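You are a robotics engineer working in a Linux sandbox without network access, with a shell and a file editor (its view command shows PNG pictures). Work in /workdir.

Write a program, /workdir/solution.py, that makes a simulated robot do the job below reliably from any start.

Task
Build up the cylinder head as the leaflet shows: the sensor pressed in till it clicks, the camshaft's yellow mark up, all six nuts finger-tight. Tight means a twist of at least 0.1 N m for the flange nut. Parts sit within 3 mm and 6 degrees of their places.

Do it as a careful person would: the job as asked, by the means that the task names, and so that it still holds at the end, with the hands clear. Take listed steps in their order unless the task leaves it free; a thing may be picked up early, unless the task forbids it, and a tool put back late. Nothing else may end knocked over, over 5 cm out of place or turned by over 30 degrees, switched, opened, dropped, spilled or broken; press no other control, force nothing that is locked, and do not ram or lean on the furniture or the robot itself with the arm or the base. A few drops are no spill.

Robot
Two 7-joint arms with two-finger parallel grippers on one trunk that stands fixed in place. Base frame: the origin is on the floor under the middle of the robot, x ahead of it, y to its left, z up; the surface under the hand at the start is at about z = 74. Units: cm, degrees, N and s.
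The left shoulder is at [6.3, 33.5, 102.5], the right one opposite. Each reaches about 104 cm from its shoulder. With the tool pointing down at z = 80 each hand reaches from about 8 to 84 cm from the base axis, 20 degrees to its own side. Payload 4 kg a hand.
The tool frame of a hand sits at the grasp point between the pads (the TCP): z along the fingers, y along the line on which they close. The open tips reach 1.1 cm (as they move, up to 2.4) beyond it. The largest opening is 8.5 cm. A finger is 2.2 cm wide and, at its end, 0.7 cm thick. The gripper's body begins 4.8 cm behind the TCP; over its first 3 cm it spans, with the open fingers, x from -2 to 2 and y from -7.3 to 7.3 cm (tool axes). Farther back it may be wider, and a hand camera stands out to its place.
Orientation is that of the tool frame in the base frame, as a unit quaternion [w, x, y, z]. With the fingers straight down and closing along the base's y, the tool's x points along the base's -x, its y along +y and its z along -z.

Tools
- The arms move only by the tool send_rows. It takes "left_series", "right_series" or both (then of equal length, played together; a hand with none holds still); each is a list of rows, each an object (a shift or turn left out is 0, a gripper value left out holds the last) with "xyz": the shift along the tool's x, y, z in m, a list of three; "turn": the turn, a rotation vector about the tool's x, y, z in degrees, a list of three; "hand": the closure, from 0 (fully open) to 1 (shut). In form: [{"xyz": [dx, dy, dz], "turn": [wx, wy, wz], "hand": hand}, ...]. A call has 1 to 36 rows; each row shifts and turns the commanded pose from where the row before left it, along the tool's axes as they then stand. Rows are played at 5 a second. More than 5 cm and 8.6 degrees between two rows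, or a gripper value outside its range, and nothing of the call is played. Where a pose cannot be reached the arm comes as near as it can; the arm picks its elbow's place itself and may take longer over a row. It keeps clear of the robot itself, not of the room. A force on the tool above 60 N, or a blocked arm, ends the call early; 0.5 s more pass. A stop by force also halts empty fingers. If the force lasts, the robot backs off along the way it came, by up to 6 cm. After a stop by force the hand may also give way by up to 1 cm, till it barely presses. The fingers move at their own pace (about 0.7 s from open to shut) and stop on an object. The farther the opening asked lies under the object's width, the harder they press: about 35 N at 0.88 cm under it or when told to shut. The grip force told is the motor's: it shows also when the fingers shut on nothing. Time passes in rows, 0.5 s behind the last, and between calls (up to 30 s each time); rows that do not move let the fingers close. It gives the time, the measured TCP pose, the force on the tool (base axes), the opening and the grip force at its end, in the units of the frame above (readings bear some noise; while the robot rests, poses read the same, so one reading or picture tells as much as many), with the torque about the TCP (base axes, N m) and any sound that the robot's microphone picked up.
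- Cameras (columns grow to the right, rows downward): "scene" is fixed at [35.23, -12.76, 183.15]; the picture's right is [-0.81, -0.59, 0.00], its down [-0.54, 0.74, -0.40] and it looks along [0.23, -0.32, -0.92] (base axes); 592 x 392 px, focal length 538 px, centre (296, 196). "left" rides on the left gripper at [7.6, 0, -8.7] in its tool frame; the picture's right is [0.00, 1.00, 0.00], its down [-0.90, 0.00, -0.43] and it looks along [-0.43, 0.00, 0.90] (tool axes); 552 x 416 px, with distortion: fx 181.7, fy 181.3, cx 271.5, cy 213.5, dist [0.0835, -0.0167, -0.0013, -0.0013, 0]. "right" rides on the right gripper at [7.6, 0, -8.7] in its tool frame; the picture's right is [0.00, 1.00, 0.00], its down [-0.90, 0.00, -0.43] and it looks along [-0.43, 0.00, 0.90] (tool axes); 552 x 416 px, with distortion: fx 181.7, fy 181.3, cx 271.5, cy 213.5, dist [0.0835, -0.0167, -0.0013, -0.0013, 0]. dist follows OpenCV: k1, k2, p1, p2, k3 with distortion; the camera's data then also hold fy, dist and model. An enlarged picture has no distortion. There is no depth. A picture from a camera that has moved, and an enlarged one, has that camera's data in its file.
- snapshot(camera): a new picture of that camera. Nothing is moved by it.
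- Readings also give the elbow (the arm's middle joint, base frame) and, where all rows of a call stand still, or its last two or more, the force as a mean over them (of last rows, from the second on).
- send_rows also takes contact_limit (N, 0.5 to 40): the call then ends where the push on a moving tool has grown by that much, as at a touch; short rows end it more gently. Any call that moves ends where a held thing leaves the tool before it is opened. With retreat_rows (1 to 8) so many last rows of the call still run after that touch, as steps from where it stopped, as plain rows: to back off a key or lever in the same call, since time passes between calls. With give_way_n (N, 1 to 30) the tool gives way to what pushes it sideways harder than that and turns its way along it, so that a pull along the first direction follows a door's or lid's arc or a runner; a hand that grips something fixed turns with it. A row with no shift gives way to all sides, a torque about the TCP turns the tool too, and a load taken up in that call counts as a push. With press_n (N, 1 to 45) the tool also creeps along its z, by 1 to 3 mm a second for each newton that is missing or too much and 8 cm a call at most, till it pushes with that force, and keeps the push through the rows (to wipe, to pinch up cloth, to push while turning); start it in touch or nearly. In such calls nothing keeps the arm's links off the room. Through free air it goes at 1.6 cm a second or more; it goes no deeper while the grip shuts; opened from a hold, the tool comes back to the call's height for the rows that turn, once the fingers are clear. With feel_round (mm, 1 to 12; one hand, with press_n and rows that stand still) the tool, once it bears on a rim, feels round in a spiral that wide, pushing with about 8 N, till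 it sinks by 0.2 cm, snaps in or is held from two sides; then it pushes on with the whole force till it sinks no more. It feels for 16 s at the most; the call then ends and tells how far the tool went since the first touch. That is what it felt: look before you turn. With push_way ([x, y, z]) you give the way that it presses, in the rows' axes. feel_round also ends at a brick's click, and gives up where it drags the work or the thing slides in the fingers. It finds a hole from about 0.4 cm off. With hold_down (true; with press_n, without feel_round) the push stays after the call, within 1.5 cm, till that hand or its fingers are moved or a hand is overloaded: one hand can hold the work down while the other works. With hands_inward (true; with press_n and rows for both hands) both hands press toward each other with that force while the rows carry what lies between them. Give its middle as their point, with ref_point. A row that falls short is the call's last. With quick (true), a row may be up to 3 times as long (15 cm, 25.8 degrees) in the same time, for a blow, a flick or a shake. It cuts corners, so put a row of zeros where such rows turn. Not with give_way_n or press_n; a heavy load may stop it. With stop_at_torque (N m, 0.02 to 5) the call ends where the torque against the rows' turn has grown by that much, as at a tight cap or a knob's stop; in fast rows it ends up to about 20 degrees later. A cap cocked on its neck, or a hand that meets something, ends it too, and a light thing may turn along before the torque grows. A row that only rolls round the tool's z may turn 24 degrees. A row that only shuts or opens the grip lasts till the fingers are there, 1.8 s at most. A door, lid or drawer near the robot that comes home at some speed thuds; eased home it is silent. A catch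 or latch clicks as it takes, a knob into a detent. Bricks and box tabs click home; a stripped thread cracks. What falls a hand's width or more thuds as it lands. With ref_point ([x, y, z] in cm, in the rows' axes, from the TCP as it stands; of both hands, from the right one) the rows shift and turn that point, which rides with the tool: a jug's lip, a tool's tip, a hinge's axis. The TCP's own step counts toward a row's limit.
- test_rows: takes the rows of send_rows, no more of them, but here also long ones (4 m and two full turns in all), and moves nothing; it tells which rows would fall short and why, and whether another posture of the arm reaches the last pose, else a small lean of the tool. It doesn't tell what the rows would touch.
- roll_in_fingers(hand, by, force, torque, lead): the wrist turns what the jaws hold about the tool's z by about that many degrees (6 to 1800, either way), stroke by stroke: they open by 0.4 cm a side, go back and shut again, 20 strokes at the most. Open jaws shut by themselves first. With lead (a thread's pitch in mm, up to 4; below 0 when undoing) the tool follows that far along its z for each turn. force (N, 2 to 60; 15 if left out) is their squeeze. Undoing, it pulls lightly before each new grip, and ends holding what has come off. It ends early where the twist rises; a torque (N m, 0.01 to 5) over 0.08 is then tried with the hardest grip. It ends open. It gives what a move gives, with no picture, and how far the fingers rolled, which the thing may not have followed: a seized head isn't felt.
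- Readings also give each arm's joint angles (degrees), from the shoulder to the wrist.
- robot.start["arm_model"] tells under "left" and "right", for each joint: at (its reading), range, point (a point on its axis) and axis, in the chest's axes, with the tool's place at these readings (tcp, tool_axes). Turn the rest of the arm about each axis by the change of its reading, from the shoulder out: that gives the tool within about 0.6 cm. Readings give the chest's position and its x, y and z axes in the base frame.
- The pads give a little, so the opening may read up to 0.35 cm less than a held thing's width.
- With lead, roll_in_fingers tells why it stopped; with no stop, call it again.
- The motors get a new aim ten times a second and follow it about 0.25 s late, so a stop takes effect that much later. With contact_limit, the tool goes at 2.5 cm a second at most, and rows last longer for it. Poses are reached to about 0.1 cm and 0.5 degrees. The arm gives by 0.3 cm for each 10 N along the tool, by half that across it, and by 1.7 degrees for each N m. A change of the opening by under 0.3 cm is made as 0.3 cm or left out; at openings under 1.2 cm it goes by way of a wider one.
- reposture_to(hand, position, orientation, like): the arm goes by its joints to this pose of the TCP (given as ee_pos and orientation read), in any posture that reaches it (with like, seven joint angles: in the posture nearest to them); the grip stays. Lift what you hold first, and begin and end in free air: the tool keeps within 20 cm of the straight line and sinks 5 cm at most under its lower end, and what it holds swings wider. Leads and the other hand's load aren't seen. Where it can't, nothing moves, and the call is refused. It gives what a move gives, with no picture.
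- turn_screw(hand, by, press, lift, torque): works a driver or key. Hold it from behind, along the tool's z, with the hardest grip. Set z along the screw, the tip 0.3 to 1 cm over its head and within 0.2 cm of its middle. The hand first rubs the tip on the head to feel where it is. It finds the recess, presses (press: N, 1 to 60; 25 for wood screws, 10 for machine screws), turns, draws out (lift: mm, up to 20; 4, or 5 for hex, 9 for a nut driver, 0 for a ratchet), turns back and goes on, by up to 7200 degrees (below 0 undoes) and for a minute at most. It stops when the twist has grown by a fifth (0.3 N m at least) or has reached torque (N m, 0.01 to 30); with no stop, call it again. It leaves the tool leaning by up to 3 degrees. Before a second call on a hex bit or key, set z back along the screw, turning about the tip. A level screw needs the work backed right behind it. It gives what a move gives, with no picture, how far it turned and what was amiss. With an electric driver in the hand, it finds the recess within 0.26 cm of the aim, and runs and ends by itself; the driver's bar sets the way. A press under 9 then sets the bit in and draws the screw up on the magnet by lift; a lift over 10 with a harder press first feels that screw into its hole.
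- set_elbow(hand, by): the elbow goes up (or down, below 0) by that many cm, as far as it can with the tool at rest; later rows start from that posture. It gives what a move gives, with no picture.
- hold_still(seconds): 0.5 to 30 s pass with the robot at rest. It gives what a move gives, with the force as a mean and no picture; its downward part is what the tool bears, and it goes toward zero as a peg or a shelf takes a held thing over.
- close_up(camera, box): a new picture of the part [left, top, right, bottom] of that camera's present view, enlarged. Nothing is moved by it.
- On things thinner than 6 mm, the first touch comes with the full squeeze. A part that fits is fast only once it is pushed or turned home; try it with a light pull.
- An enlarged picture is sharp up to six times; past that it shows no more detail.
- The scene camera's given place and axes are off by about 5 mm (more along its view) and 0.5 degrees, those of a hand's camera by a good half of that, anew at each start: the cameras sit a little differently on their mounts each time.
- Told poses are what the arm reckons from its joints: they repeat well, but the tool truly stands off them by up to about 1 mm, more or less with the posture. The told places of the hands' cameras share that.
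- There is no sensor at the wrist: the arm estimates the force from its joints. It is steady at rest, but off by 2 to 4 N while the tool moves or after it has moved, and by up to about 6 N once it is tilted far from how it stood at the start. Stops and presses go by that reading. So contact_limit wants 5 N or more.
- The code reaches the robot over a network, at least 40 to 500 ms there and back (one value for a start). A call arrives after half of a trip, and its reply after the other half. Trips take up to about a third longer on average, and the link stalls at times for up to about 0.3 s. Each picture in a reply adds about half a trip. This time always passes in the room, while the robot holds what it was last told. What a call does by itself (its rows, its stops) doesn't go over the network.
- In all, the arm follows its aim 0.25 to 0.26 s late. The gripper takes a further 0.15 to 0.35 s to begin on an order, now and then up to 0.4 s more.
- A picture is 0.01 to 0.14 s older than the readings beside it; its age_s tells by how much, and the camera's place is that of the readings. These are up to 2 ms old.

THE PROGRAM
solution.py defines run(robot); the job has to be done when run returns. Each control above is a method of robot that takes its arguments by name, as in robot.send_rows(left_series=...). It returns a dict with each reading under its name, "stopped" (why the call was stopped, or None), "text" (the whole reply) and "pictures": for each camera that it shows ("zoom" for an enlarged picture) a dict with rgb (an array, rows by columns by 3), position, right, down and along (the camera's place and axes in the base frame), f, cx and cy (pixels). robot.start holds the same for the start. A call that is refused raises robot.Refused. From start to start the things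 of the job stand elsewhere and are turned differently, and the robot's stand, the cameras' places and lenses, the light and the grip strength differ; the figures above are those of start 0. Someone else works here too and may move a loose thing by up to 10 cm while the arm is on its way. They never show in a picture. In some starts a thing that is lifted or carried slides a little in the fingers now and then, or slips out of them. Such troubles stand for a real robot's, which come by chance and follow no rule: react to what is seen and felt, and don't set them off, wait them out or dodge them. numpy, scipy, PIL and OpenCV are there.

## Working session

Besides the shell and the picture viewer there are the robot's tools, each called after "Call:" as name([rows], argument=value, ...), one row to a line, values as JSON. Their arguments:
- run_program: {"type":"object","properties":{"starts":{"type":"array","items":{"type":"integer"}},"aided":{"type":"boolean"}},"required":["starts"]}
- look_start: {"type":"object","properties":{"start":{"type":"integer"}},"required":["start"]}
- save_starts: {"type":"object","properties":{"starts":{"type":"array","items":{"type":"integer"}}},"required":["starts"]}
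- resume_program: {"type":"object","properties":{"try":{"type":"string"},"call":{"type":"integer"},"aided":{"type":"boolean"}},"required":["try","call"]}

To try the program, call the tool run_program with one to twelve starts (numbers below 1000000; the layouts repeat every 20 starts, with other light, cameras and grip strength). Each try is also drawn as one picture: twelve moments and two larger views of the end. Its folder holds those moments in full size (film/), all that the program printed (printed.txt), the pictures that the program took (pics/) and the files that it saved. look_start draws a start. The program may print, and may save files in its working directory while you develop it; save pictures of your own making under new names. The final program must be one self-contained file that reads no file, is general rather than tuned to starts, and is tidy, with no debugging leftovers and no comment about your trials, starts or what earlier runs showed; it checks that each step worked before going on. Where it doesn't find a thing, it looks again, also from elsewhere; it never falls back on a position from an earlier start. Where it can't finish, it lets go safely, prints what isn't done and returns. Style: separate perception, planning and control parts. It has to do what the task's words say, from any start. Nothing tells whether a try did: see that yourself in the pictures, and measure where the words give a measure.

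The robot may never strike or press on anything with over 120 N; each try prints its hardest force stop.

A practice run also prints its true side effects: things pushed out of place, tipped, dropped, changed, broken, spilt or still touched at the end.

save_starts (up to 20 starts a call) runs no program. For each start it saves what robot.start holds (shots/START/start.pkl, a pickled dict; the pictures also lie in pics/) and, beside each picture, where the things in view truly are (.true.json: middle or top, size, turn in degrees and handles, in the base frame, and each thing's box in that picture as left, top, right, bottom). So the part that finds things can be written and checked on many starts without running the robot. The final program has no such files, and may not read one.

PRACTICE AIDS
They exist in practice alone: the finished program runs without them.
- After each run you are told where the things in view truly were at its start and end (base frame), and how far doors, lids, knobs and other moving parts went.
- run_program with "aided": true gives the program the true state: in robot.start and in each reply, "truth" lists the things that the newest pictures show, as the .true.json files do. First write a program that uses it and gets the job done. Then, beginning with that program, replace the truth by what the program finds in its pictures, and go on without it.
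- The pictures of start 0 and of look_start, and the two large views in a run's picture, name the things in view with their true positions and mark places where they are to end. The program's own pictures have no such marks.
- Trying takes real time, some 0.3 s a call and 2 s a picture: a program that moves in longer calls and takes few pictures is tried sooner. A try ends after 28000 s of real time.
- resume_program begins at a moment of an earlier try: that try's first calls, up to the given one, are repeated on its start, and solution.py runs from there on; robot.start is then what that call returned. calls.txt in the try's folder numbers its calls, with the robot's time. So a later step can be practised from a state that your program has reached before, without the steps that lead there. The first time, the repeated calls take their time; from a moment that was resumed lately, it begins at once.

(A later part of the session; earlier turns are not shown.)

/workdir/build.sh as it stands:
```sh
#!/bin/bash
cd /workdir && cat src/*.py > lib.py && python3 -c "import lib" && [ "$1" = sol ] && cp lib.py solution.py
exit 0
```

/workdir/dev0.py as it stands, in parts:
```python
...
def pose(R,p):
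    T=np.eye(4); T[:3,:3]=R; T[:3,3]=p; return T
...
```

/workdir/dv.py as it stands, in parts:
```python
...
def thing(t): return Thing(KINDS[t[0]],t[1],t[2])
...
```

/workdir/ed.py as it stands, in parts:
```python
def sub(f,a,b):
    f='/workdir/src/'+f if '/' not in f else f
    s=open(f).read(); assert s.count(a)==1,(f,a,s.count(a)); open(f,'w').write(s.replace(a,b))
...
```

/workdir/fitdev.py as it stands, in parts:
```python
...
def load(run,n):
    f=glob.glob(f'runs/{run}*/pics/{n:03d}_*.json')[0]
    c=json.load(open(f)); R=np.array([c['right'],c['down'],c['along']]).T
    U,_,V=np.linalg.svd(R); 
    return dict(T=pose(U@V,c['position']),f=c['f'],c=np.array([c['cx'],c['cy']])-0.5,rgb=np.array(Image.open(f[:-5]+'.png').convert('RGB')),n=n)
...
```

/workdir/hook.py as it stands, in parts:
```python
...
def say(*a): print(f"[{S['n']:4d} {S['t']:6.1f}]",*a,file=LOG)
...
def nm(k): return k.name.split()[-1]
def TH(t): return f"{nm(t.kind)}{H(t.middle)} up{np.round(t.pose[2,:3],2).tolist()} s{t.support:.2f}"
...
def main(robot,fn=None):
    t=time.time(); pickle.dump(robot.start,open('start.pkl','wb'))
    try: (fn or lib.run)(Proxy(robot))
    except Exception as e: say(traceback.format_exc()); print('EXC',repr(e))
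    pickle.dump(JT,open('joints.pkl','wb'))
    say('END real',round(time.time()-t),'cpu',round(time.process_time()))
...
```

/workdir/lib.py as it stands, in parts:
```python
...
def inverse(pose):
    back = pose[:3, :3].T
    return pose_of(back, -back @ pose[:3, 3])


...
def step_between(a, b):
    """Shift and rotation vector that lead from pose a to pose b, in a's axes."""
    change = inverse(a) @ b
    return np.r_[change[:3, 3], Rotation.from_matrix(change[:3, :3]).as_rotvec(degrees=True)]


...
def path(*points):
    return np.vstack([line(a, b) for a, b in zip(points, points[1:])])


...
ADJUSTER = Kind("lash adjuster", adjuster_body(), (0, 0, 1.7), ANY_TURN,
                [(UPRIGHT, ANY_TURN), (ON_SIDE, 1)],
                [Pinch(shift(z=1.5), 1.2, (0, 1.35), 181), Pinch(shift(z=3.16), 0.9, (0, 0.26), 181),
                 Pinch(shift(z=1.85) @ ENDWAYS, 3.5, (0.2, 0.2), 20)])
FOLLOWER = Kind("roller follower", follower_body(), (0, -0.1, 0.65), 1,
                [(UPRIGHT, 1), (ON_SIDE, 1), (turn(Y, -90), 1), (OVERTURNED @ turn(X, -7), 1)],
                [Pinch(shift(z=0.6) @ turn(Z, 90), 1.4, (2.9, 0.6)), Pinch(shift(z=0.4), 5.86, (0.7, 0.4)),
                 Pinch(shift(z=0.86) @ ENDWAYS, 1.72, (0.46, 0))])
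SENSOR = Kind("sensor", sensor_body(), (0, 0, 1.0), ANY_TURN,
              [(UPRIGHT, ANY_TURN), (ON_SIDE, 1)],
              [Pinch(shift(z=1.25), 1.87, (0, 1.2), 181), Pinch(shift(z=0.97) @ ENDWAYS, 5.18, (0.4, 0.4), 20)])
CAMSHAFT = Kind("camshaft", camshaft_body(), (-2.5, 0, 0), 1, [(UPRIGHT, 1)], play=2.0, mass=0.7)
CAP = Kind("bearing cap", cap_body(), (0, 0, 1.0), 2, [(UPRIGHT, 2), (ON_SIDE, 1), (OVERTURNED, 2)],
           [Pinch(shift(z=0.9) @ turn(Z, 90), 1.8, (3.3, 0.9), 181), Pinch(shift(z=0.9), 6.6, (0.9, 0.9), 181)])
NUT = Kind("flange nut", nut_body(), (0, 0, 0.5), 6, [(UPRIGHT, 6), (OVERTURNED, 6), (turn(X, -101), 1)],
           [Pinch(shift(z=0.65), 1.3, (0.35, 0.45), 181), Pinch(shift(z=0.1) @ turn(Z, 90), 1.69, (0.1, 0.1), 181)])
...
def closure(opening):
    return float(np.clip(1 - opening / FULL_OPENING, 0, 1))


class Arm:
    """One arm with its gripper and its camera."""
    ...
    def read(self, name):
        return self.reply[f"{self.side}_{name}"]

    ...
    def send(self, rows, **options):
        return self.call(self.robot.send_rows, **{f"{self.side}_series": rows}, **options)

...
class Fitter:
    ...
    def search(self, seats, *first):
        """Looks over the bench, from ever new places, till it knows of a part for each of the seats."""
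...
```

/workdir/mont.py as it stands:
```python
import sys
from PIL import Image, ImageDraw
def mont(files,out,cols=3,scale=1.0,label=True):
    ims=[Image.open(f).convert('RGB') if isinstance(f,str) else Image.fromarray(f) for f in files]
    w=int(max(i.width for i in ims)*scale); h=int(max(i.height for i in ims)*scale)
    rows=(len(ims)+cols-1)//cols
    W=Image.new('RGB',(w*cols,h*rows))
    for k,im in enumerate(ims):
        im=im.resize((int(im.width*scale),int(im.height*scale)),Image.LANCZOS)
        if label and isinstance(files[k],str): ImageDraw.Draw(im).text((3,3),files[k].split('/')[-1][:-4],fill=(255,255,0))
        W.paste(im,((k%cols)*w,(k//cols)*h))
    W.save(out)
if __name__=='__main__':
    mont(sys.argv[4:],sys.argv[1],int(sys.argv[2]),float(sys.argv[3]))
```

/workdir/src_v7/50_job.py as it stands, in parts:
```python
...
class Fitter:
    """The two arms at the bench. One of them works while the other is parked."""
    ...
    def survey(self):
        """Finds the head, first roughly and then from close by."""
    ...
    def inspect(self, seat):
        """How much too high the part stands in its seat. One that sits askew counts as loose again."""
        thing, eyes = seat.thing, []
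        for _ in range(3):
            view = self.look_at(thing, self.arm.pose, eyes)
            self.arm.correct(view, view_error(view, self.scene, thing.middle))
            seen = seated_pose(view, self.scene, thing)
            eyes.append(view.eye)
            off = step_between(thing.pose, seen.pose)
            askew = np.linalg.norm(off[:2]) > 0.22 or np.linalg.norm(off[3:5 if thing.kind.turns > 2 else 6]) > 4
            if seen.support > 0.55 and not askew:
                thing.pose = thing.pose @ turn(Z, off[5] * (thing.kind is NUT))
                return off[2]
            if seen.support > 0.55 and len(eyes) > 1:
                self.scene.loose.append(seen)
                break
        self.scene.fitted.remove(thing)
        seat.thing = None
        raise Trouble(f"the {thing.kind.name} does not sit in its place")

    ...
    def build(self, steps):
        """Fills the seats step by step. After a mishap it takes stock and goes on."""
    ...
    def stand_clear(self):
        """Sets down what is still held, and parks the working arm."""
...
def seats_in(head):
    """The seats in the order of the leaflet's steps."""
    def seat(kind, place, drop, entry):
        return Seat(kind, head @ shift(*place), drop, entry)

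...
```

```bash
cd /workdir; export OMP_NUM_THREADS=1 OPENBLAS_NUM_THREADS=1; cat > e7.py <<'E'
from dv import *
for d in sorted(glob.glob('runs/'+sys.argv[1]+'*')):
    fs=sorted(glob.glob(d+'/views/*.pkl'))
    if not fs: continue
    last={}
    for f in fs[-12:]:
        e=pickle.load(open(f,'rb'))
        for t in e['truth'] or []: last[t['name'],tuple(np.round(np.array(t['centre'][:2])/1.5))]=t
    H=inverse(e['scene']['head']); out={}
    for (n,_),t in last.items():
        if t['centre'][2]>79: out.setdefault(n[-6:],[]).append(t['tilt'])
    print(d[5:],out)
print([t for t in e['truth'] if t['name']=='camshaft'])
E
python e7.py 027; python e7.py 029; grep -hE "roll_in_f|snap" runs/029_start104/log.txt | cut -c1-220 | head -12
```

```text
027_start61 {'juster': [0, 0, 0, 0], 'llower': [0, 0, 0, 0]}
027_start62 {'juster': [0, 0, 0, 0], 'llower': [0, 0, 0, 0], 'mshaft': [0], 'ng cap': [0, 0, 0], 'ge nut': [0, 0, 0, 0]}
027_start65 {'juster': [0, 0, 0, 0], 'llower': [0, 0, 0, 0], 'mshaft': [0], 'ng cap': [0, 0, 0], 'ge nut': [0, 0, 0, 0]}
027_start69 {'juster': [0, 0, 0, 0], 'llower': [0, 0, 0, 0], 'mshaft': [1], 'ng cap': [0, 0, 0], 'ge nut': [0, 0, 0, 0]}
027_start73 {'juster': [0, 0, 0, 0], 'llower': [0, 0, 0, 0], 'mshaft': [1], 'ng cap': [0, 0, 0], 'ge nut': [0, 0, 0, 0, 0]}
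027_start75 {'juster': [0, 0, 0, 0], 'llower': [0, 0, 0, 0], 'mshaft': [0], 'ng cap': [0, 0, 0], 'ge nut': [0, 0, 0, 0]}
027_start84 {'juster': [0, 0, 0, 0], 'llower': [0, 0, 0]}
027_start98 {'juster': [0, 0, 0, 0], 'llower': [0, 0, 0]}
[{'name': 'camshaft', 'centre': [82.8, -4.0, 76.2], 'size': [26.5, 6.6, 6.6], 'yaw': 89.0, 'tilt': 12, 'foot_top_z': [71.3, 81.2]}]
029_start100 {'juster': [0, 0, 0, 0], 'llower': [0, 0, 0, 0], 'mshaft': [1], 'ng cap': [0, 0, 0], 'ge nut': [0, 0, 0, 0]}
029_start104 {'juster': [0, 0, 0, 0], 'llower': [0, 0, 0, 0], 'mshaft': [2], 'ng cap': [0, 0, 0], 'ge nut': [0, 0, 0, 0]}
029_start107 {'juster': [0, 0, 0, 0], 'llower': [0, 0, 0, 0], 'mshaft': [2], 'ng cap': [0, 0, 0], 'ge nut': [0, 0, 0, 0]}
029_start111 {'juster': [0, 0, 0, 0], 'llower': [0, 0, 0, 0], 'mshaft': [2], 'ng cap': [0, 0, 0], 'ge nut': [0, 0, 0, 0]}
029_start118 {'juster': [0, 0, 0, 0], 'llower': [0, 0, 0, 0], 'mshaft': [4], 'ng cap': [0, 0, 0], 'ge nut': [0, 0, 0, 0]}
029_start119 {'juster': [0, 0, 0, 0], 'llower': [0, 0, 0, 0], 'mshaft': [1], 'ng cap': [0, 0, 0], 'ge nut': [0, 0, 0, 0]}
[{'name': 'camshaft', 'centre': [66.0, -7.3, 85.3], 'size': [26.5, 6.6, 6.6], 'yaw': -90.0, 'tilt': 1, 'foot_top_z': [81.9, 88.6]}]
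[ 245  475.6]    . send_rows l 8 {'press_n': 32} [8.66, 4.7, 14.41] F [-6.7, 4.6, 31.6] w 0.0  {'heard': 'snap'}
[ 379  800.0]    . roll_in_f l 0 {'hand': 'left', 'by': 900, 'lead': 1.25, 'torque': 0.2} [10.43, -2.34, 16.43] F [-0.6, 0.1, 2.8] w 2.12  {'fingers rolled': 890.0, 'strokes': 6}
[ 380  870.8]    . roll_in_f l 0 {'hand': 'left', 'by': 900, 'lead': 1.25, 'torque': 0.2} [10.44, -2.29, 16.14] F [-0.3, 0.2, 1.9] w 2.12  {'fingers rolled': 900.0, 'strokes': 6}
[ 381  919.6]    . roll_in_f l 0 {'hand': 'left', 'by': 900, 'lead': 1.25, 'torque': 0.2} [10.45, -2.33, 15.96] F [1.0, -0.6, 2.1] w 2.12 the twist at the wrist rose to the torque asked for {'fingers rolled': 373.0, 'str
[ 404 1015.9]    . roll_in_f l 0 {'hand': 'left', 'by': 900, 'lead': 1.25, 'torque': 0.2} [-0.05, 2.48, 16.51] F [0.5, 0.5, -0.5] w 2.12  {'fingers rolled': 890.0, 'strokes': 6}
[ 405 1086.3]    . roll_in_f l 0 {'hand': 'left', 'by': 900, 'lead': 1.25, 'torque': 0.2} [-0.1, 2.43, 16.22] F [0.1, -1.9, 1.3] w 2.05  {'fingers rolled': 900.0, 'strokes': 6}
[ 406 1134.2]    . roll_in_f l 0 {'hand': 'left', 'by': 900, 'lead': 1.25, 'torque': 0.2} [-0.09, 2.41, 16.04] F [-1.1, -1.3, 2.2] w 2.12 the twist at the wrist rose to the torque asked for {'fingers rolled': 361.0, 'str
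[ 429 1234.4]    . roll_in_f l 0 {'hand': 'left', 'by': 900, 'lead': 1.25, 'torque': 0.2} [-0.02, -2.33, 16.51] F [1.3, -0.5, 1.0] w 2.12  {'fingers rolled': 900.0, 'strokes': 6}
[ 430 1304.5]    . roll_in_f l 0 {'hand': 'left', 'by': 900, 'lead': 1.25, 'torque': 0.2} [-0.01, -2.32, 16.29] F [1.9, 0.3, 1.6] w 2.12  {'fingers rolled': 900.0, 'strokes': 6}
[ 431 1352.0]    . roll_in_f l 0 {'hand': 'left', 'by': 900, 'lead': 1.25, 'torque': 0.2} [-0.06, -2.4, 16.16] F [0.9, 0.8, 1.8] w 2.05 the twist at the wrist rose to the torque asked for {'fingers rolled': 361.0, 'strok
[ 454 1450.5]    . roll_in_f l 0 {'hand': 'left', 'by': 900, 'lead': 1.25, 'torque': 0.2} [-10.55, 2.41, 16.39] F [0.0, 0.2, 1.3] w 2.12  {'fingers rolled': 900.0, 'strokes': 6}
[ 455 1522.0]    . roll_in_f l 0 {'hand': 'left', 'by': 900, 'lead': 1.25, 'torque': 0.2} [-10.57, 2.42, 16.04] F [0.3, -1.4, 3.2] w 2.12  {'fingers rolled': 900.0, 'strokes': 6}
```

```bash
cd /workdir; export OMP_NUM_THREADS=1 OPENBLAS_NUM_THREADS=1; cat > e8.py <<'E'
from dv import *
import re
for d in sorted(glob.glob('runs/02[079]*')+glob.glob('runs/03*')):
    try: L=open(d+'/log.txt').read().split('\n')
    except: continue
    for i,l in enumerate(L):
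        if 'PUT camshaft seat' in l:
            tk=[x for x in L[:i] if 'TAKE' in x][-1]; ih=[x for x in L[:i] if 'inhand' in x][-1]
            se=next((x for x in L[i:] if 'seated' in x),None)
            if not se: continue
            n=int(se[1:5]); f=f'{d}/views/{n:04d}.pkl'
            try: e=pickle.load(open(f,'rb')); t=[t['tilt'] for t in e['truth'] or [] if t['name']=='camshaft']
            except: t=None
            print(d[5:],re.search(r'up\[.*?\]',tk)[0],re.search(r'lean \d+ \d+',tk)[0],ih[22:].strip()[:52],'|',se[24:],t)
E
python e8.py | cut -c1-200
```

```text
020_start43 up[-0.0, 0.01, 1.0] lean 8 8 s 0.78 [0.01, 0.0, 0.06, 0.68, 0.92, 0.03] true-fit  |  0.73 [0.03, 0.01, -0.06, 1.72, -0.18, -0.04] None
020_start46 up[-0.0, -0.0, 1.0] lean 15 15 s 0.77 [-0.0, -0.01, -0.0, 0.02, -0.03, 0.07] true-f |  0.72 [-0.05, 0.0, -0.06, 1.94, -0.0, -0.05] None
020_start50 up[-0.0, -0.0, 1.0] lean 0 0 s 0.81 [0.04, 0.01, 0.07, -0.46, 1.07, 0.02] true-fi |  0.69 [0.01, 0.03, -0.13, -1.75, 0.06, 0.03] None
020_start52 up[-0.0, -0.27, 0.96] lean 8 8 s 0.77 [0.0, -0.0, 0.06, -0.12, -0.91, -0.02] true-f |  0.76 [-0.05, 0.03, -0.04, 0.5, 0.03, -0.19] None
020_start56 up[0.01, 0.0, 1.0] lean 0 0 s 0.81 [-0.0, -0.0, -0.03, 0.36, 0.33, 0.12] true-fi |  0.77 [0.0, 0.02, -0.15, 1.79, -0.02, 0.0] None
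020_start57 up[-0.0, 0.0, 1.0] lean 0 0 s 0.79 [-0.05, 0.01, 0.76, -0.04, -5.68, 0.08] true- |  0.72 [0.02, 0.04, -0.1, -1.1, 0.02, 0.03] None
020_start58 up[0.0, 0.29, 0.96] lean 17 0 s 0.8 [0.01, 0.01, 0.01, 0.53, 0.36, -0.06] true-fit |  0.71 [-0.01, 0.04, -0.12, -0.17, 0.02, -0.02] None
027_start62 up[-0.0, -0.0, 1.0] lean 0 0 s 0.83 [-0.03, 0.03, 0.74, -0.46, -5.55, 0.23] true- |  0.78 [0.01, 0.02, -0.0, 0.42, 0.2, -0.11] [0]
027_start65 up[-0.0, -0.0, 1.0] lean 4 4 s 0.78 [0.04, 0.01, 0.02, 0.03, -0.41, 0.16] true-fi |  0.7 [-0.04, -0.01, -0.02, -0.01, -0.06, 0.09] [1]
027_start69 up[-0.0, -0.0, 1.0] lean 0 0 s 0.78 [0.01, 0.01, -0.03, -0.23, -0.04, -0.09] true |  0.71 [-0.05, -0.0, -0.09, 0.06, 0.06, 0.09] [1]
027_start73 up[0.01, 0.0, 1.0] lean 4 4 s 0.73 [0.0, 0.02, 0.25, 0.49, 5.22, -0.1] true-fit  |  0.69 [-0.0, 0.05, -0.06, -5.3, -0.02, 0.05] [6]
027_start73 up[0.0, -0.1, 0.99] lean 2 4 s 0.79 [-0.02, 0.0, 0.11, -0.07, -2.1, 0.14] true-fi |  0.79 [0.05, 0.02, -0.07, -0.69, -0.05, -0.24] [1]
027_start75 up[-0.0, 0.01, 1.0] lean 8 8 s 0.8 [-0.02, 0.0, 0.07, 1.37, 1.55, 0.03] true-fit  |  0.74 [0.02, 0.01, -0.08, 0.83, -0.09, 0.04] [1]
029_start100 up[-0.0, -0.0, 1.0] lean 0 0 s 0.8 [-0.02, 0.0, -0.02, -0.02, 0.11, -0.06] true-f |  0.75 [-0.04, 0.02, -0.1, 0.9, 0.11, 0.03] [1]
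029_start104 up[0.0, -0.53, 0.85] lean 24 8 s 0.8 [0.03, 0.01, 0.04, 0.23, -0.79, 0.06] true-fit |  0.74 [0.07, -0.01, -0.04, -3.18, -0.12, 0.07] [2]
029_start107 up[-0.09, -0.18, 0.98] lean 8 4 s 0.73 [0.02, 0.01, 0.15, -0.11, 2.95, -0.02] true-f |  0.7 [0.05, 0.02, -0.05, -2.05, 0.03, -0.03] [2]
029_start111 up[0.01, 0.0, 1.0] lean 8 8 s 0.79 [0.01, 0.0, 0.02, 0.3, 0.3, -0.03] true-fit [ |  0.75 [-0.02, 0.04, -0.09, -1.61, -0.15, -0.03] [2]
029_start118 up[0.0, 0.21, 0.98] lean 12 0 s 0.71 [-0.01, -0.01, 0.01, -0.03, -0.01, -0.01] tru |  0.65 [0.06, 0.05, -0.08, -2.8, -0.02, 0.06] [3]
029_start119 up[-0.0, 0.0, 1.0] lean 0 0 s 0.81 [0.04, 0.01, 0.03, -0.04, 0.69, -0.1] true-fi |  0.71 [0.04, 0.01, -0.05, -0.32, 0.12, -0.01] [1]
```

```bash
cd /workdir; export OMP_NUM_THREADS=1 OPENBLAS_NUM_THREADS=1; python - <<'E'
from ed import *
sub('50_job.py',"else 6]) > 4","else 6]) > 3.5")
E
./build.sh; cat > chaos.py <<'E'
"""dev: the normal job, but parts are let go on the way now and then; nuts are not tightened"""
import sys; sys.path.insert(0,'/workdir'); import hook
from hook import *
lib.MOST_VAIN_SEARCHES=1; lib.PATIENCE=10
C=dict(armed=False,rng=None,done=set())
take0,follow0,secure0=Fitter.take,Arm.follow,Fitter.secure
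def take(f,t):
    take0(f,t); key=(t.thing.kind,sum(x.kind is t.thing.kind for x in f.scene.fitted))
    p={ADJUSTER:.15,FOLLOWER:.5,SENSOR:.4,CAMSHAFT:0,CAP:.6,NUT:.7}[t.thing.kind]
    C['armed']=key not in C['done'] and C['rng'].random()<p; C['done'].add(key)
def follow(a,poses,opening=None,**o):
    if C['armed'] and a.load and len(poses)>5:
        C['armed']=False; k=int(len(poses)*C['rng'].uniform(.15,.75))+1; P=poses[:k+1]
        steps=[step_between(x,y) for x,y in zip([a.pose,*P],P)]
        rows=[{"xyz":(s[:3]/100).tolist(),"turn":s[3:].tolist()} for s in steps][:34]
        rows[-1]['hand']=closure(a.opening+1.2); kind=a.load.kind; a.send(rows+[{},{}]); a.load=None
        say('CHAOS',nm(kind),H(a.pose[:3,3])); return 'chaos'
    return follow0(a,poses,opening,**o)
def secure(f,seat):
    if seat.kind is NUT: f.inspect(seat); seat.fast=True
    else: secure0(f,seat)
Fitter.take,Arm.follow,Fitter.secure=take,follow,secure
def go(robot):
    f=Fitter(robot); f.survey(); steps=[list(s) for s in seats_in(f.scene.head.pose)]; C['rng']=np.random.default_rng(int(abs(f.scene.head.pose[1,3])*1000))
    for _ in range(4):
        try: f.build(steps); break
        except Trouble as e:
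            step=next(s for s in steps if any(not x.thing for x in s)); seat=next(x for x in step if not x.thing); step.remove(seat)
            say('GAVEUP',e,[TH(t) for t in f.scene.loose if t.kind is seat.kind]); f.vain_searches=0
            over={ADJUSTER:1,CAP:5}.get(seat.kind)
            if over: steps[over][:]=[x for x in steps[over] if abs(H(x.pose[:3,3])[0]-H(seat.pose[:3,3])[0])>1]
            if seat.kind is CAMSHAFT: break
    f.stand_clear()
def run(robot): hook.main(robot,go)
E
cp chaos.py solution.py
```

```text
(no output)
```

Call:
run_program(starts=[101,108,114,115,106,112], aided=true)

```text
start 101: the program ran to its end; ended at 1409 s after 724 calls; force stops 0; side effects: none; picture: runs/030_start101/film.png
truly, at the start (base frame, cm): lash adjuster middle [55.6, 2.0, 75.8], turned 35.0 degrees; roller follower middle [61.6, 39.7, 74.9], turned -119.0 degrees; lash adjuster middle [72.3, 34.9, 75.8], turned -56.0 degrees; roller follower middle [78.9, 26.6, 74.9], turned 131.0 degrees; lash adjuster middle [58.6, 31.6, 76.7], turned 37.0 degrees; roller follower middle [83.5, 9.3, 74.9], turned -72.0 degrees; lash adjuster middle [57.0, 12.8, 74.6], turned -97.0 degrees; roller follower middle [53.3, 13.2, 74.9], turned -138.0 degrees; camshaft middle [67.2, -26.3, 78.1], turned 180.0 degrees; bearing cap middle [83.2, -2.6, 74.9], turned -16.0 degrees; bearing cap middle [69.5, -42.1, 74.9], turned 45.0 degrees; bearing cap middle [60.0, -38.9, 74.9], turned -136.0 degrees; flange nut middle [53.5, -35.4, 74.6], turned -53.0 degrees; flange nut middle [71.6, -51.6, 74.6], turned -175.0 degrees; flange nut middle [57.5, -44.5, 74.6], turned -90.0 degrees; flange nut middle [73.7, -47.8, 74.6], turned -2.0 degrees
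truly, at the end (base frame, cm): lash adjuster middle [63.8, -0.1, 80.8], turned 124.0 degrees; roller follower middle [66.0, -0.1, 83.1], turned -90.0 degrees; lash adjuster middle [63.8, -10.5, 80.8], turned -146.0 degrees; roller follower middle [65.9, 3.4, 83.1], turned -91.0 degrees; lash adjuster middle [63.8, 3.5, 80.8], turned -55.0 degrees; roller follower middle [66.0, -10.5, 83.1], turned -90.0 degrees; lash adjuster middle [63.8, -7.0, 80.8], turned -101.0 degrees; roller follower middle [66.0, -7.0, 83.1], turned -90.0 degrees; camshaft middle [66.0, -2.3, 85.3], turned -90.0 degrees; bearing cap middle [66.0, 7.0, 86.2], turned 90.0 degrees; bearing cap middle [66.0, -14.0, 86.2], turned -90.0 degrees; bearing cap middle [66.0, -3.5, 86.2], turned -90.0 degrees; flange nut middle [63.6, -3.5, 88.4], turned -30.0 degrees; flange nut middle [68.4, -3.5, 88.4], turned -150.0 degrees; flange nut middle [51.7, -15.6, 74.8], turned -168.0 degrees; flange nut middle [63.6, -14.0, 88.4], turned 15.0 degrees

start 108: the program ran to its end; ended at 3335 s after 1170 calls; force stops 0; side effects: none; picture: runs/030_start108/film.png
truly, at the start (base frame, cm): lash adjuster middle [53.5, -24.1, 75.8], turned 25.0 degrees; roller follower middle [60.0, -27.1, 75.5], turned 176.0 degrees; lash adjuster middle [57.1, -21.6, 75.8], turned -37.0 degrees; roller follower middle [78.2, -4.3, 74.9], turned -128.0 degrees; lash adjuster middle [69.4, -37.9, 75.8], turned 103.0 degrees; roller follower middle [46.7, -28.6, 74.9], turned -49.0 degrees; lash adjuster middle [64.5, -9.5, 75.8], turned -114.0 degrees; roller follower middle [89.5, -29.4, 74.9], turned 90.0 degrees; camshaft middle [37.4, -58.3, 78.1], turned 137.0 degrees; bearing cap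 middle [18.8, -78.2, 74.9], turned -147.0 degrees; bearing cap middle [37.5, -75.0, 74.9], turned 57.0 degrees; bearing cap middle [53.3, -59.5, 74.9], turned 95.0 degrees; flange nut middle [17.1, -68.1, 74.6], turned -34.0 degrees; flange nut middle [57.7, -52.9, 74.6], turned -78.0 degrees; flange nut middle [21.7, -57.4, 74.6], turned -66.0 degrees; flange nut middle [41.3, -33.7, 74.6], turned 101.0 degrees
truly, at the end (base frame, cm): lash adjuster middle [52.2, -38.1, 80.8], turned 58.0 degrees; roller follower middle [53.7, -39.6, 83.1], turned -135.0 degrees; lash adjuster middle [54.7, -35.6, 80.8], turned 7.0 degrees; roller follower middle [46.3, -47.0, 83.1], turned -135.0 degrees; lash adjuster middle [47.2, -43.0, 80.8], turned 146.0 degrees; roller follower middle [48.7, -44.5, 83.1], turned -134.0 degrees; lash adjuster middle [44.8, -45.5, 80.8], turned -78.0 degrees; roller follower middle [56.2, -37.1, 83.1], turned -135.0 degrees; camshaft middle [52.2, -41.2, 85.3], turned -135.0 degrees; bearing cap middle [51.2, -42.0, 86.2], turned 45.0 degrees; bearing cap middle [43.8, -49.5, 86.2], turned 45.0 degrees; bearing cap middle [58.6, -34.7, 86.2], turned -135.0 degrees; flange nut middle [53.0, -43.8, 88.4], turned 45.0 degrees; flange nut middle [54.5, -44.9, 81.0], turned 18.0 degrees; flange nut middle [30.6, -48.5, 74.8], turned -166.0 degrees; flange nut middle [31.2, -43.8, 74.5], turned -93.0 degrees

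start 114: the program ran to its end; ended at 1240 s after 639 calls; force stops 0; side effects: ch cap2 on the floor; picture: runs/030_start114/film.png
truly, at the start (base frame, cm): lash adjuster middle [66.8, -47.9, 75.8], turned 142.0 degrees; roller follower middle [69.7, -53.4, 74.9], turned -20.0 degrees; lash adjuster middle [50.6, -61.8, 75.8], turned -156.0 degrees; roller follower middle [61.5, -21.0, 75.4], turned 6.0 degrees; lash adjuster middle [51.6, -29.6, 75.8], turned 147.0 degrees; roller follower middle [86.4, -39.9, 74.9], turned 15.0 degrees; lash adjuster middle [48.3, -34.0, 75.8], turned -39.0 degrees; roller follower middle [57.8, -63.2, 74.9], turned -63.0 degrees; camshaft middle [38.2, -66.3, 78.1], turned 135.0 degrees; bearing cap middle [17.9, -82.6, 74.9], turned -149.0 degrees; bearing cap middle [15.5, -65.4, 74.9], turned 118.0 degrees; bearing cap middle [7.8, -79.6, 74.9], turned -78.0 degrees; flange nut middle [32.9, -44.9, 74.6], turned 23.0 degrees; flange nut middle [44.2, -81.3, 74.6], turned 32.0 degrees; flange nut middle [23.0, -65.6, 74.6], turned -150.0 degrees; flange nut middle [22.6, -59.2, 74.6], turned 44.0 degrees
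truly, at the end (base frame, cm): lash adjuster middle [44.7, -52.6, 80.8], turned -146.0 degrees; roller follower middle [56.1, -44.2, 83.1], turned -135.0 degrees; lash adjuster middle [47.2, -50.1, 80.8], turned 103.0 degrees; roller follower middle [46.3, -54.1, 83.1], turned -135.0 degrees; lash adjuster middle [52.2, -45.1, 80.8], turned 169.0 degrees; roller follower middle [53.7, -46.7, 83.1], turned -135.0 degrees; lash adjuster middle [54.6, -42.6, 80.8], turned 10.0 degrees; roller follower middle [48.7, -51.6, 83.1], turned -135.0 degrees; camshaft middle [52.2, -48.2, 85.3], turned -135.0 degrees; bearing cap middle [43.8, -56.5, 86.2], turned -135.0 degrees; bearing cap middle [51.3, -49.1, 86.2], turned -135.0 degrees; bearing cap middle [35.6, -50.3, 0.9], turned -6.0 degrees; flange nut middle [45.5, -58.3, 88.4], turned 30.0 degrees; flange nut middle [53.0, -50.8, 88.4], turned 165.0 degrees; flange nut middle [49.6, -47.4, 88.4], turned -75.0 degrees; flange nut middle [38.0, -46.8, 74.8], turned 149.0 degrees

start 115: the program ran to its end; ended at 5191 s after 1310 calls; force stops 0; side effects: ch adjuster1 on the floor; picture: runs/030_start115/film.png
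truly, at the start (base frame, cm): lash adjuster middle [52.5, 12.7, 75.8], turned 77.0 degrees; roller follower middle [55.6, 42.7, 74.9], turned -126.0 degrees; lash adjuster middle [52.8, 29.7, 76.7], turned 180.0 degrees; roller follower middle [76.7, 4.0, 74.9], turned 19.0 degrees; lash adjuster middle [76.9, 36.1, 75.8], turned -90.0 degrees; roller follower middle [55.8, 1.3, 74.9], turned 156.0 degrees; lash adjuster middle [62.6, 44.2, 75.8], turned -89.0 degrees; roller follower middle [58.6, 25.5, 75.8], turned 32.0 degrees; camshaft middle [68.5, -21.8, 78.1], turned 178.0 degrees; bearing cap middle [82.1, -13.1, 74.9], turned -65.0 degrees; bearing cap middle [55.2, -44.2, 74.9], turned 45.0 degrees; bearing cap middle [69.6, -44.0, 74.9], turned -28.0 degrees; flange nut middle [54.9, -4.8, 74.6], turned -68.0 degrees; flange nut middle [75.5, -37.3, 74.6], turned -82.0 degrees; flange nut middle [57.0, -33.4, 74.6], turned -38.0 degrees; flange nut middle [68.4, -30.5, 74.6], turned -11.0 degrees
truly, at the end (base frame, cm): lash adjuster middle [63.8, 8.5, 80.8], turned 122.0 degrees; roller follower middle [63.3, 6.4, 81.9], turned 13.0 degrees; lash adjuster middle [10.0, 25.1, 0.6], turned -126.0 degrees; roller follower middle [64.6, 41.9, 74.9], turned 19.0 degrees; lash adjuster middle [63.8, 5.0, 80.8], turned -169.0 degrees; roller follower middle [66.0, 8.5, 83.1], turned -90.0 degrees; lash adjuster middle [63.8, -5.5, 80.8], turned 166.0 degrees; roller follower middle [65.9, -5.5, 83.1], turned -90.0 degrees; camshaft middle [66.0, 2.8, 85.3], turned -90.0 degrees; bearing cap middle [66.0, 1.6, 86.2], turned -90.0 degrees; bearing cap middle [66.1, 12.0, 86.2], turned -90.0 degrees; bearing cap middle [66.0, -9.0, 86.2], turned -90.0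 degrees; flange nut middle [21.9, 1.5, 5.2], turned -176.0 degrees; flange nut middle [67.2, -29.9, 74.5], turned -171.0 degrees; flange nut middle [68.4, -9.0, 88.4], turned -45.0 degrees; flange nut middle [63.6, 1.5, 88.4], turned 30.0 degrees

start 106: the program ran to its end; ended at 791 s after 453 calls; force stops 0; side effects: none; picture: runs/030_start106/film.png
truly, at the start (base frame, cm): lash adjuster middle [61.1, 30.6, 76.7], turned -9.0 degrees; roller follower middle [53.0, 19.0, 74.9], turned 32.0 degrees; lash adjuster middle [52.8, 11.3, 75.8], turned 10.0 degrees; roller follower middle [54.0, 48.4, 75.4], turned 5.0 degrees; lash adjuster middle [76.3, 43.0, 75.8], turned -56.0 degrees; roller follower middle [63.9, 24.8, 74.7], turned 91.0 degrees; lash adjuster middle [55.6, 8.2, 75.8], turned 116.0 degrees; roller follower middle [82.4, 26.7, 74.9], turned -63.0 degrees; camshaft middle [68.1, -14.6, 78.1], turned -177.0 degrees; bearing cap middle [78.5, -0.2, 74.9], turned 158.0 degrees; bearing cap middle [77.3, -22.8, 74.9], turned -67.0 degrees; bearing cap middle [63.0, -25.5, 74.9], turned -68.0 degrees; flange nut middle [50.8, -7.1, 74.6], turned -39.0 degrees; flange nut middle [66.5, -34.8, 74.6], turned 102.0 degrees; flange nut middle [70.7, -25.5, 74.6], turned -109.0 degrees; flange nut middle [52.7, -40.6, 74.6], turned 111.0 degrees
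truly, at the end (base frame, cm): lash adjuster middle [63.8, 13.5, 80.8], turned -99.0 degrees; roller follower middle [64.9, 4.7, 81.9], turned 0.0 degrees; lash adjuster middle [63.8, -0.5, 80.8], turned 40.0 degrees; roller follower middle [54.0, 48.4, 75.4], turned 5.0 degrees; lash adjuster middle [63.8, 10.0, 80.8], turned -153.0 degrees; roller follower middle [63.9, 24.8, 74.7], turned 91.0 degrees; lash adjuster middle [63.8, 3.0, 80.8], turned -175.0 degrees; roller follower middle [82.4, 26.7, 74.9], turned -63.0 degrees; camshaft middle [68.1, -14.6, 78.1], turned -177.0 degrees; bearing cap middle [78.5, -0.2, 74.9], turned 158.0 degrees; bearing cap middle [77.3, -22.8, 74.9], turned -67.0 degrees; bearing cap middle [63.0, -25.5, 74.9], turned -68.0 degrees; flange nut middle [50.8, -7.1, 74.6], turned -39.0 degrees; flange nut middle [66.5, -34.8, 74.6], turned 102.0 degrees; flange nut middle [70.7, -25.5, 74.6], turned -109.0 degrees; flange nut middle [52.7, -40.6, 74.6], turned 111.0 degrees

start 112: the program ran to its end; ended at 3826 s after 1249 calls; force stops 0; side effects: none; picture: runs/030_start112/film.png
truly, at the start (base frame, cm): lash adjuster middle [52.7, 43.8, 75.8], turned -146.0 degrees; roller follower middle [63.9, 39.1, 75.8], turned -52.0 degrees; lash adjuster middle [83.0, 34.3, 75.8], turned -165.0 degrees; roller follower middle [56.3, 17.2, 74.7], turned -172.0 degrees; lash adjuster middle [53.1, 7.7, 75.8], turned -97.0 degrees; roller follower middle [55.1, 28.9, 75.8], turned 51.0 degrees; lash adjuster middle [57.1, 44.0, 75.8], turned 19.0 degrees; roller follower middle [52.9, 11.5, 74.9], turned -83.0 degrees; camshaft middle [81.3, 7.7, 76.2], turned -87.0 degrees; bearing cap middle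 [53.7, 1.1, 74.9], turned -124.0 degrees; bearing cap middle [58.8, -27.4, 74.9], turned 72.0 degrees; bearing cap middle [71.3, -49.3, 74.9], turned 135.0 degrees; flange nut middle [55.2, -14.5, 74.6], turned -7.0 degrees; flange nut middle [77.7, -29.5, 74.6], turned 15.0 degrees; flange nut middle [66.9, -31.1, 74.6], turned 91.0 degrees; flange nut middle [75.8, -34.0, 74.6], turned 176.0 degrees
truly, at the end (base frame, cm): lash adjuster middle [63.8, -2.0, 80.8], turned 103.0 degrees; roller follower middle [66.0, -5.6, 83.1], turned -90.0 degrees; lash adjuster middle [63.8, 5.0, 80.8], turned 102.0 degrees; roller follower middle [66.0, -2.0, 83.1], turned -90.0 degrees; lash adjuster middle [63.8, -5.5, 80.8], turned -159.0 degrees; roller follower middle [66.0, 8.5, 83.1], turned -90.0 degrees; lash adjuster middle [63.8, 8.5, 80.8], turned -93.0 degrees; roller follower middle [67.0, 6.6, 82.3], turned -91.0 degrees; camshaft middle [66.0, 2.8, 85.3], turned -90.0 degrees; bearing cap middle [66.0, -9.1, 86.2], turned -90.0 degrees; bearing cap middle [66.0, 1.5, 86.2], turned 90.0 degrees; bearing cap middle [66.0, 12.0, 86.2], turned -90.0 degrees; flange nut middle [55.9, -13.9, 74.5], turned -107.0 degrees; flange nut middle [68.4, 1.5, 88.4], turned 30.0 degrees; flange nut middle [68.4, -9.0, 88.4], turned 75.0 degrees; flange nut middle [61.4, -1.6, 80.7], turned 64.0 degrees
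```

```bash
cd /workdir; for s in 101 114 106; do d=runs/030_start$s; echo == $d; grep -E "CHAOS|TROUBLE|GAVEUP|SHOVE|HAUL|END|INHEAD|PUT|lower False|Traceback|TAKE" $d/log.txt | awk '/CHAOS/{c=1} c' | sed -E 's/ hold \[[^]]*\]//; s/-0\.0([],])/0\1/g; s/ +/ /g' | grep -vE "PUT (adjuster|camshaft|sensor|follower|cap) seat|TROUBLE cross chaos" | grep -vE "TAKE . (adjuster|follower|cap|camshaft|sensor).* up\[0(\.0)?, 0(\.0)?, 1.0\]" | cut -c1-150 | head -62; done
```

```text
== runs/030_start101
[ 143 268.9] CHAOS follower [-13.9, -9.44, 15.85]
[ 208 385.1] PUT follower stop [-44.89, 0.05, 0.0]
[ 227 437.6] TAKE l follower[-14.94, -10.32, 0.7] up[1.0, 0, 0] s0.79 cost 10.96 w 5.9 lean 0 0 -> [-55.31, -1.21, 0.7]
[ 229 457.3] TROUBLE grasp the roller follower is not where it was
[ 243 493.5] TAKE l follower[-8.82, -13.5, 0.7] up[1.0, 0, 0] s0.76 cost 10.67 w 1.7 lean 0 0 -> [-44.15, 0.1, 0.7]
[ 250 524.7] CHAOS follower [-28.14, -6.12, 8.28]
[ 264 546.3] TAKE l follower[-28.37, -6.25, 1.55] up[1.0, 0, 0] s0.67 cost 7.64 w 5.9 lean 45 45 -> [0.09, -11.95, 0.4]
[ 276 570.0] PUT follower stop [0.09, -11.95, 0.0]
[ 305 635.9] TAKE l sensor[-19.23, 10.3, 0.94] up[-1.0, 0.0, 0.0] s0.83 cost 8.25 w 1.9 lean 7 8 -> [-0.5, -11.13, 0.94]
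[ 312 655.5] CHAOS sensor [-0.2, -12.35, 6.9]
[ 329 676.2] TAKE l sensor[-2.95, -16.11, 0.94] up[-1.0, 0, 0] s0.70 cost 6.66 w 1.9 lean 30 60 -> [49.2, -9.2, 1.62]
[ 341 695.2] PUT sensor stop [49.2, -9.2, 1.62]
[ 376 756.1] TAKE r camshaft[22.79, 2.56, 4.04] up[0.0, 0.01, 1.0] s0.75 cost 1.56 w 1.9 lean 4 4 -> [0, 0, 11.3]
[ 415 826.0] CHAOS cap [12.7, 0.23, 19.96]
[ 442 879.5] TAKE r cap[17.81, 7.05, 0.8] up[0, 0.0, -1.0] s0.85 cost 10.66 w 6.6 lean 30 60 -> [34.6, -2.8, 1.21]
[ 449 901.9] CHAOS cap [26.61, 2.63, 7.95]
[ 461 928.8] TAKE r cap[23.05, 8.6, 1.53] up[-1.0, 0.0, 0.0] s0.88 cost 6.34 w 6.6 lean 0 0 -> [32.6, 0, 0.9]
[ 473 956.4] PUT cap stop [32.6, 0, 0.88]
[ 475 958.5] TAKE r cap[33.63, 0.02, 0.89] up[-1.0, 0, 0.0] s0.94 cost 2.81 w 6.6 lean 45 45 -> [10.5, 0.0, 11.33]
[ 495 995.0] TAKE r nut[51.08, -1.22, 0.5] up[0, 0, 1.0] s0.89 cost 1.1 w 1.3 lean 0 0 -> [10.5, 2.4, 13.8]
[ 507 1014.7] PUT nut seat [10.5, 2.4, 13.8]
[ 511 1020.9] TAKE r nut[31.88, -12.47, 0.5] up[0, 0, 1.0] s0.86 cost 1.1 w 1.3 lean 0 0 -> [0, -2.4, 13.8]
[ 523 1039.2] PUT nut seat [0.0, -2.4, 13.8]
[ 527 1046.2] TAKE r nut[44.17, 7.78, 0.5] up[0, 0.0, 1.0] s0.96 cost 1.1 w 1.3 lean 0 0 -> [10.5, -2.4, 13.8]
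[ 539 1064.5] PUT nut seat [10.5, -2.4, 13.8]
[ 543 1071.1] TAKE r nut[41.09, -8.43, 0.5] up[0, 0.0, 1.0] s0.94 cost 1.14 w 1.3 lean 7 8 -> [0.0, 2.4, 13.8]
[ 550 1083.0] CHAOS nut [19.24, -2.99, 17.43]
[ 558 1093.3] TAKE r nut[48.04, 5.6, 0.5] up[0, 0.0, 1.0] s0.90 cost 1.14 w 1.3 lean 7 8 -> [0, 2.4, 13.8]
[ 570 1113.0] PUT nut seat [0, 2.4, 13.8]
[ 574 1119.6] TAKE r nut[7.48, -10.15, 0.5] up[0, 0, 1.0] s0.83 cost 1.62 w 1.3 lean 15 15 -> [-10.5, 2.4, 13.8]
[ 581 1132.2] CHAOS nut [-8.64, 0.41, 19.4]
[ 631 1237.0] INHEAD nut[-7.1, 4.29, 7.09] up[-0.54, 0.26, 0.8] s0.56 131
[ 631 1237.0] INHEAD nut[-5.12, 1.61, 11.69] up[0.05, -0.95, -0.31] s0.69 159
[ 631 1237.0] INHEAD nut[12.0, 3.5, 7.5] up[0.0, 0.0, 1.0] s0.00 0
[ 680 1344.2] INHEAD nut[-7.32, 4.27, 7.41] up[-0.44, -0.17, 0.88] s0.41 148
[ 680 1344.2] INHEAD nut[-7.21, 4.4, 7.06] up[0.57, -0.32, -0.76] s0.71 111
[ 680 1344.2] INHEAD nut[0.48, -4.74, 7.06] up[0.38, -0.87, -0.32] s0.57 124
[ 682 1354.1] TROUBLE choose there is no way to take the flange nut
[ 685 1358.0] GAVEUP there is no way to take the flange nut ['nut[12.15, -14.21, 0.69] up[-0.02, -0.98, -0.19] s0.82', 'nut[-7.19, 4.44, 7.03] up[0.58
[ 689 1362.9] TROUBLE choose there is no way to take the flange nut
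[ 696 1371.2] TROUBLE choose there is no way to take the flange nut
[ 703 1379.5] TROUBLE choose there is no way to take the flange nut
[ 710 1388.1] TROUBLE choose there is no way to take the flange nut
[ 717 1396.4] TROUBLE choose there is no way to take the flange nut
[ 720 1400.3] GAVEUP there is no way to take the flange nut ['nut[12.15, -14.21, 0.69] up[-0.02, -0.98, -0.19] s0.82', 'nut[-7.17, 4.41, 7.07] up[0.59
[ 724 1409.2] END real 1357 cpu 235
== runs/030_start114
[ 146 241.7] CHAOS follower [-3.84, 10.07, 14.03]
[ 173 286.5] TAKE r follower[-27.15, -12.59, 1.18] up[0.13, -0.14, 0.98] s0.85 cost 2.13 w 5.9 lean 17 8 -> [7.0, 0, 8.2]
[ 211 365.6] TAKE r sensor[-44.99, 6.68, 0.94] up[-1.0, 0, 0.0] s0.84 cost 7.63 w 5.2 lean 23 0 -> [36.97, 16.14, 0.94]
[ 218 386.3] CHAOS sensor [-0.94, 12.14, 10.66]
[ 235 410.2] TAKE r sensor[4.73, 12.81, 0.94] up[-1.0, 0, 0] s0.78 cost 6.4 w 1.9 lean 30 60 -> [-15.2, 14.8, 1.62]
[ 247 434.4] PUT sensor stop [-15.2, 14.8, 1.62]
[ 307 552.0] CHAOS cap [0.6, -1.78, 18.92]
[ 347 624.8] INHEAD cap[-4.65, 0.36, 14.61] up[-0.8, 0.6, -0.05] s0.52 193
[ 347 624.8] INHEAD cap[0.13, -0.97, 14.75] up[-0.69, 0.73, -0.02] s0.53 187
[ 347 624.8] INHEAD cap[6.97, -0.94, 14.67] up[-0.85, 0.52, 0.0] s0.55 200
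[ 374 685.9] CHAOS cap [23.03, -9.62, 12.85]
[ 415 759.6] INHEAD cap[-8.21, 4.11, 8.63] up[-0.82, 0.56, -0.12] s0.65 197
[ 415 759.6] INHEAD cap[-2.38, 0.49, 14.98] up[-0.84, -0.55, -0.01] s0.44 204
[ 415 759.6] INHEAD cap[2.63, -0.47, 14.11] up[-0.95, 0.27, -0.13] s0.56 149
[ 453 866.9] INHEAD cap[-6.43, -2.18, 13.65] up[-0.53, 0.85, 0.01] s0.61 194
[ 453 866.9] INHEAD cap[7.28, -4.08, 8.36] up[-0.92, 0.4, -0.07] s0.66 197
[ 453 866.9] INHEAD cap[8.17, -4.06, 8.54] up[-0.78, 0.62, -0.07] s0.68 194
[ 455 880.5] TROUBLE choose there is no way to take the bearing cap
[ 458 885.2] GAVEUP there is no way to take the bearing cap ['cap[17.19, -12.48, 1.0] up[0, 0.0, 1.0] s0.92', 'cap[8.17, -4.06, 8.54] up[-0.78, 0.62, 
[ 462 891.1] TAKE r cap[17.08, -12.44, 0.8] up[0, 0, -1.0] s0.82 cost 11.15 w 1.8 lean 8 8 -> [-9.2, 15.2, 1.8]
[ 474 923.2] PUT cap stop [-9.2, 15.2, 1.8]
[ 476 937.4] TAKE r cap[-9.18, 15.2, 0.8] up[0.0, 0.0, -1.0] s0.82 cost 7.74 w 6.6 lean 45 45 -> [38.97, 16.54, 0.93]
[ 488 971.9] PUT cap stop [38.97, 16.54, 0.88]
[ 490 976.1] TAKE r cap[37.95, 16.87, 0.88] up[-1.0, 0.0, 0] s0.73 cost 2.88 w 6.6 lean 45 45 -> [0.0, 0, 11.33]
[ 510 1014.4] TAKE r nut[45.67, 12.04, 0.5] up[0.0, 0.0, 1.0] s0.87 cost 1.1 w 1.3 lean 0 0 -> [10.5, -2.4, 13.8]
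[ 517 1027.8] CHAOS nut [32.09, 6.41, 12.06]
[ 530 1047.0] TAKE r nut[34.98, 0.24, 0.5] up[0, 0.0, 1.0] s0.89 cost 1.1 w 1.3 lean 0 0 -> [10.5, -2.4, 13.8]
[ 543 1070.0] PUT nut seat [10.5, -2.4, 13.8]
[ 547 1077.6] TAKE r nut[27.73, 17.75, 0.5] up[0, 0.0, 1.0] s0.92 cost 1.1 w 1.3 lean 0 0 -> [10.5, 2.4, 13.8]
[ 554 1090.6] CHAOS nut [17.67, 8.69, 16.07]
[ 562 1102.2] TAKE r nut[9.82, -15.75, 0.5] up[0, 0.0, 1.0] s0.93 cost 1.14 w 1.3 lean 8 8 -> [10.5, 2.4, 13.8]
[ 574 1123.0] PUT nut seat [10.5, 2.4, 13.8]
[ 578 1130.0] TAKE r nut[27.42, -13.13, 0.5] up[0.0, 0.0, 1.0] s0.84 cost 1.14 w 1.3 lean 8 8 -> [0.0, -2.4, 13.8]
[ 585 1143.1] CHAOS nut [13.46, -7.36, 16.65]
[ 593 1154.9] TAKE r nut[31.65, -8.33, 0.5] up[0, 0.0, 1.0] s0.88 cost 1.14 w 1.3 lean 8 8 -> [0.0, -2.4, 13.8]
[ 605 1176.5] PUT nut seat [0.0, -2.4, 13.8]
[ 609 1185.2] TAKE r nut[6.43, 8.82, 0.5] up[0.0, 0.0, 1.0] s0.77 cost 1.51 w 1.3 lean 15 15 -> [0.0, 2.4, 13.8]
[ 616 1200.5] CHAOS nut [-0.32, 3.01, 19.34]
[ 624 1211.9] TAKE r nut[8.53, 19.24, 0.5] up[0, 0, 1.0] s0.90 cost 1.13 w 1.3 lean 0 0 -> [0, 2.4, 13.8]
[ 636 1233.1] PUT nut seat [0, 2.4, 13.8]
[ 639 1240.3] END real 1166 cpu 168
== runs/030_start106
[ 111 217.5] CHAOS follower [2.28, -1.18, 18.69]
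[ 164 320.5] INHEAD follower[-7.93, -2.32, 15.64] up[-0.81, 0.59, 0.08] s0.40 202
[ 164 320.5] INHEAD follower[2.02, -1.17, 7.9] up[0.98, -0.2, 0.0] s0.80 178
[ 164 320.5] INHEAD follower[2.3, -0.82, 9.57] up[0.94, 0.26, 0.2] s0.64 207
[ 174 358.5] TROUBLE choose there is no way to take the roller follower
[ 194 388.0] TROUBLE choose there is no way to take the roller follower
[ 210 410.9] TROUBLE choose there is no way to take the roller follower
[ 228 439.5] TROUBLE choose there is no way to take the roller follower
[ 231 443.7] GAVEUP there is no way to take the roller follower ['follower[-18.1, -2.23, 0.7] up[1.0, 0, 0.0] s0.86', 'follower[-41.76, -12.03, 1.16] 
[ 235 448.9] TROUBLE choose there is no way to take the roller follower
[ 252 472.6] TROUBLE choose there is no way to take the roller follower
[ 268 498.4] TROUBLE choose there is no way to take the roller follower
[ 284 521.3] TROUBLE choose there is no way to take the roller follower
[ 301 547.8] TROUBLE choose there is no way to take the roller follower
[ 304 552.0] GAVEUP there is no way to take the roller follower ['follower[-18.1, -2.23, 0.7] up[1.0, 0, 0.0] s0.86', 'follower[-41.76, -12.03, 1.16] 
[ 308 557.2] TROUBLE choose there is no way to take the roller follower
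[ 327 598.0] TROUBLE choose there is no way to take the roller follower
[ 344 625.4] TROUBLE choose there is no way to take the roller follower
[ 362 651.4] TROUBLE choose there is no way to take the roller follower
[ 378 675.5] TROUBLE choose there is no way to take the roller follower
[ 381 679.7] GAVEUP there is no way to take the roller follower ['follower[-18.1, -2.23, 0.7] up[1.0, 0, 0.0] s0.86', 'follower[-41.76, -12.03, 1.16] 
[ 385 686.2] TROUBLE choose there is no way to take the roller follower
[ 401 708.3] TROUBLE choose there is no way to take the roller follower
[ 417 732.4] TROUBLE choose there is no way to take the roller follower
[ 433 756.6] TROUBLE choose there is no way to take the roller follower
[ 449 780.9] TROUBLE choose there is no way to take the roller follower
[ 452 785.2] GAVEUP there is no way to take the roller follower ['follower[-18.1, -2.23, 0.7] up[1.0, 0, 0.0] s0.86', 'follower[-41.76, -12.03, 1.16] 
[ 453 791.3] END real 676 cpu 79
```

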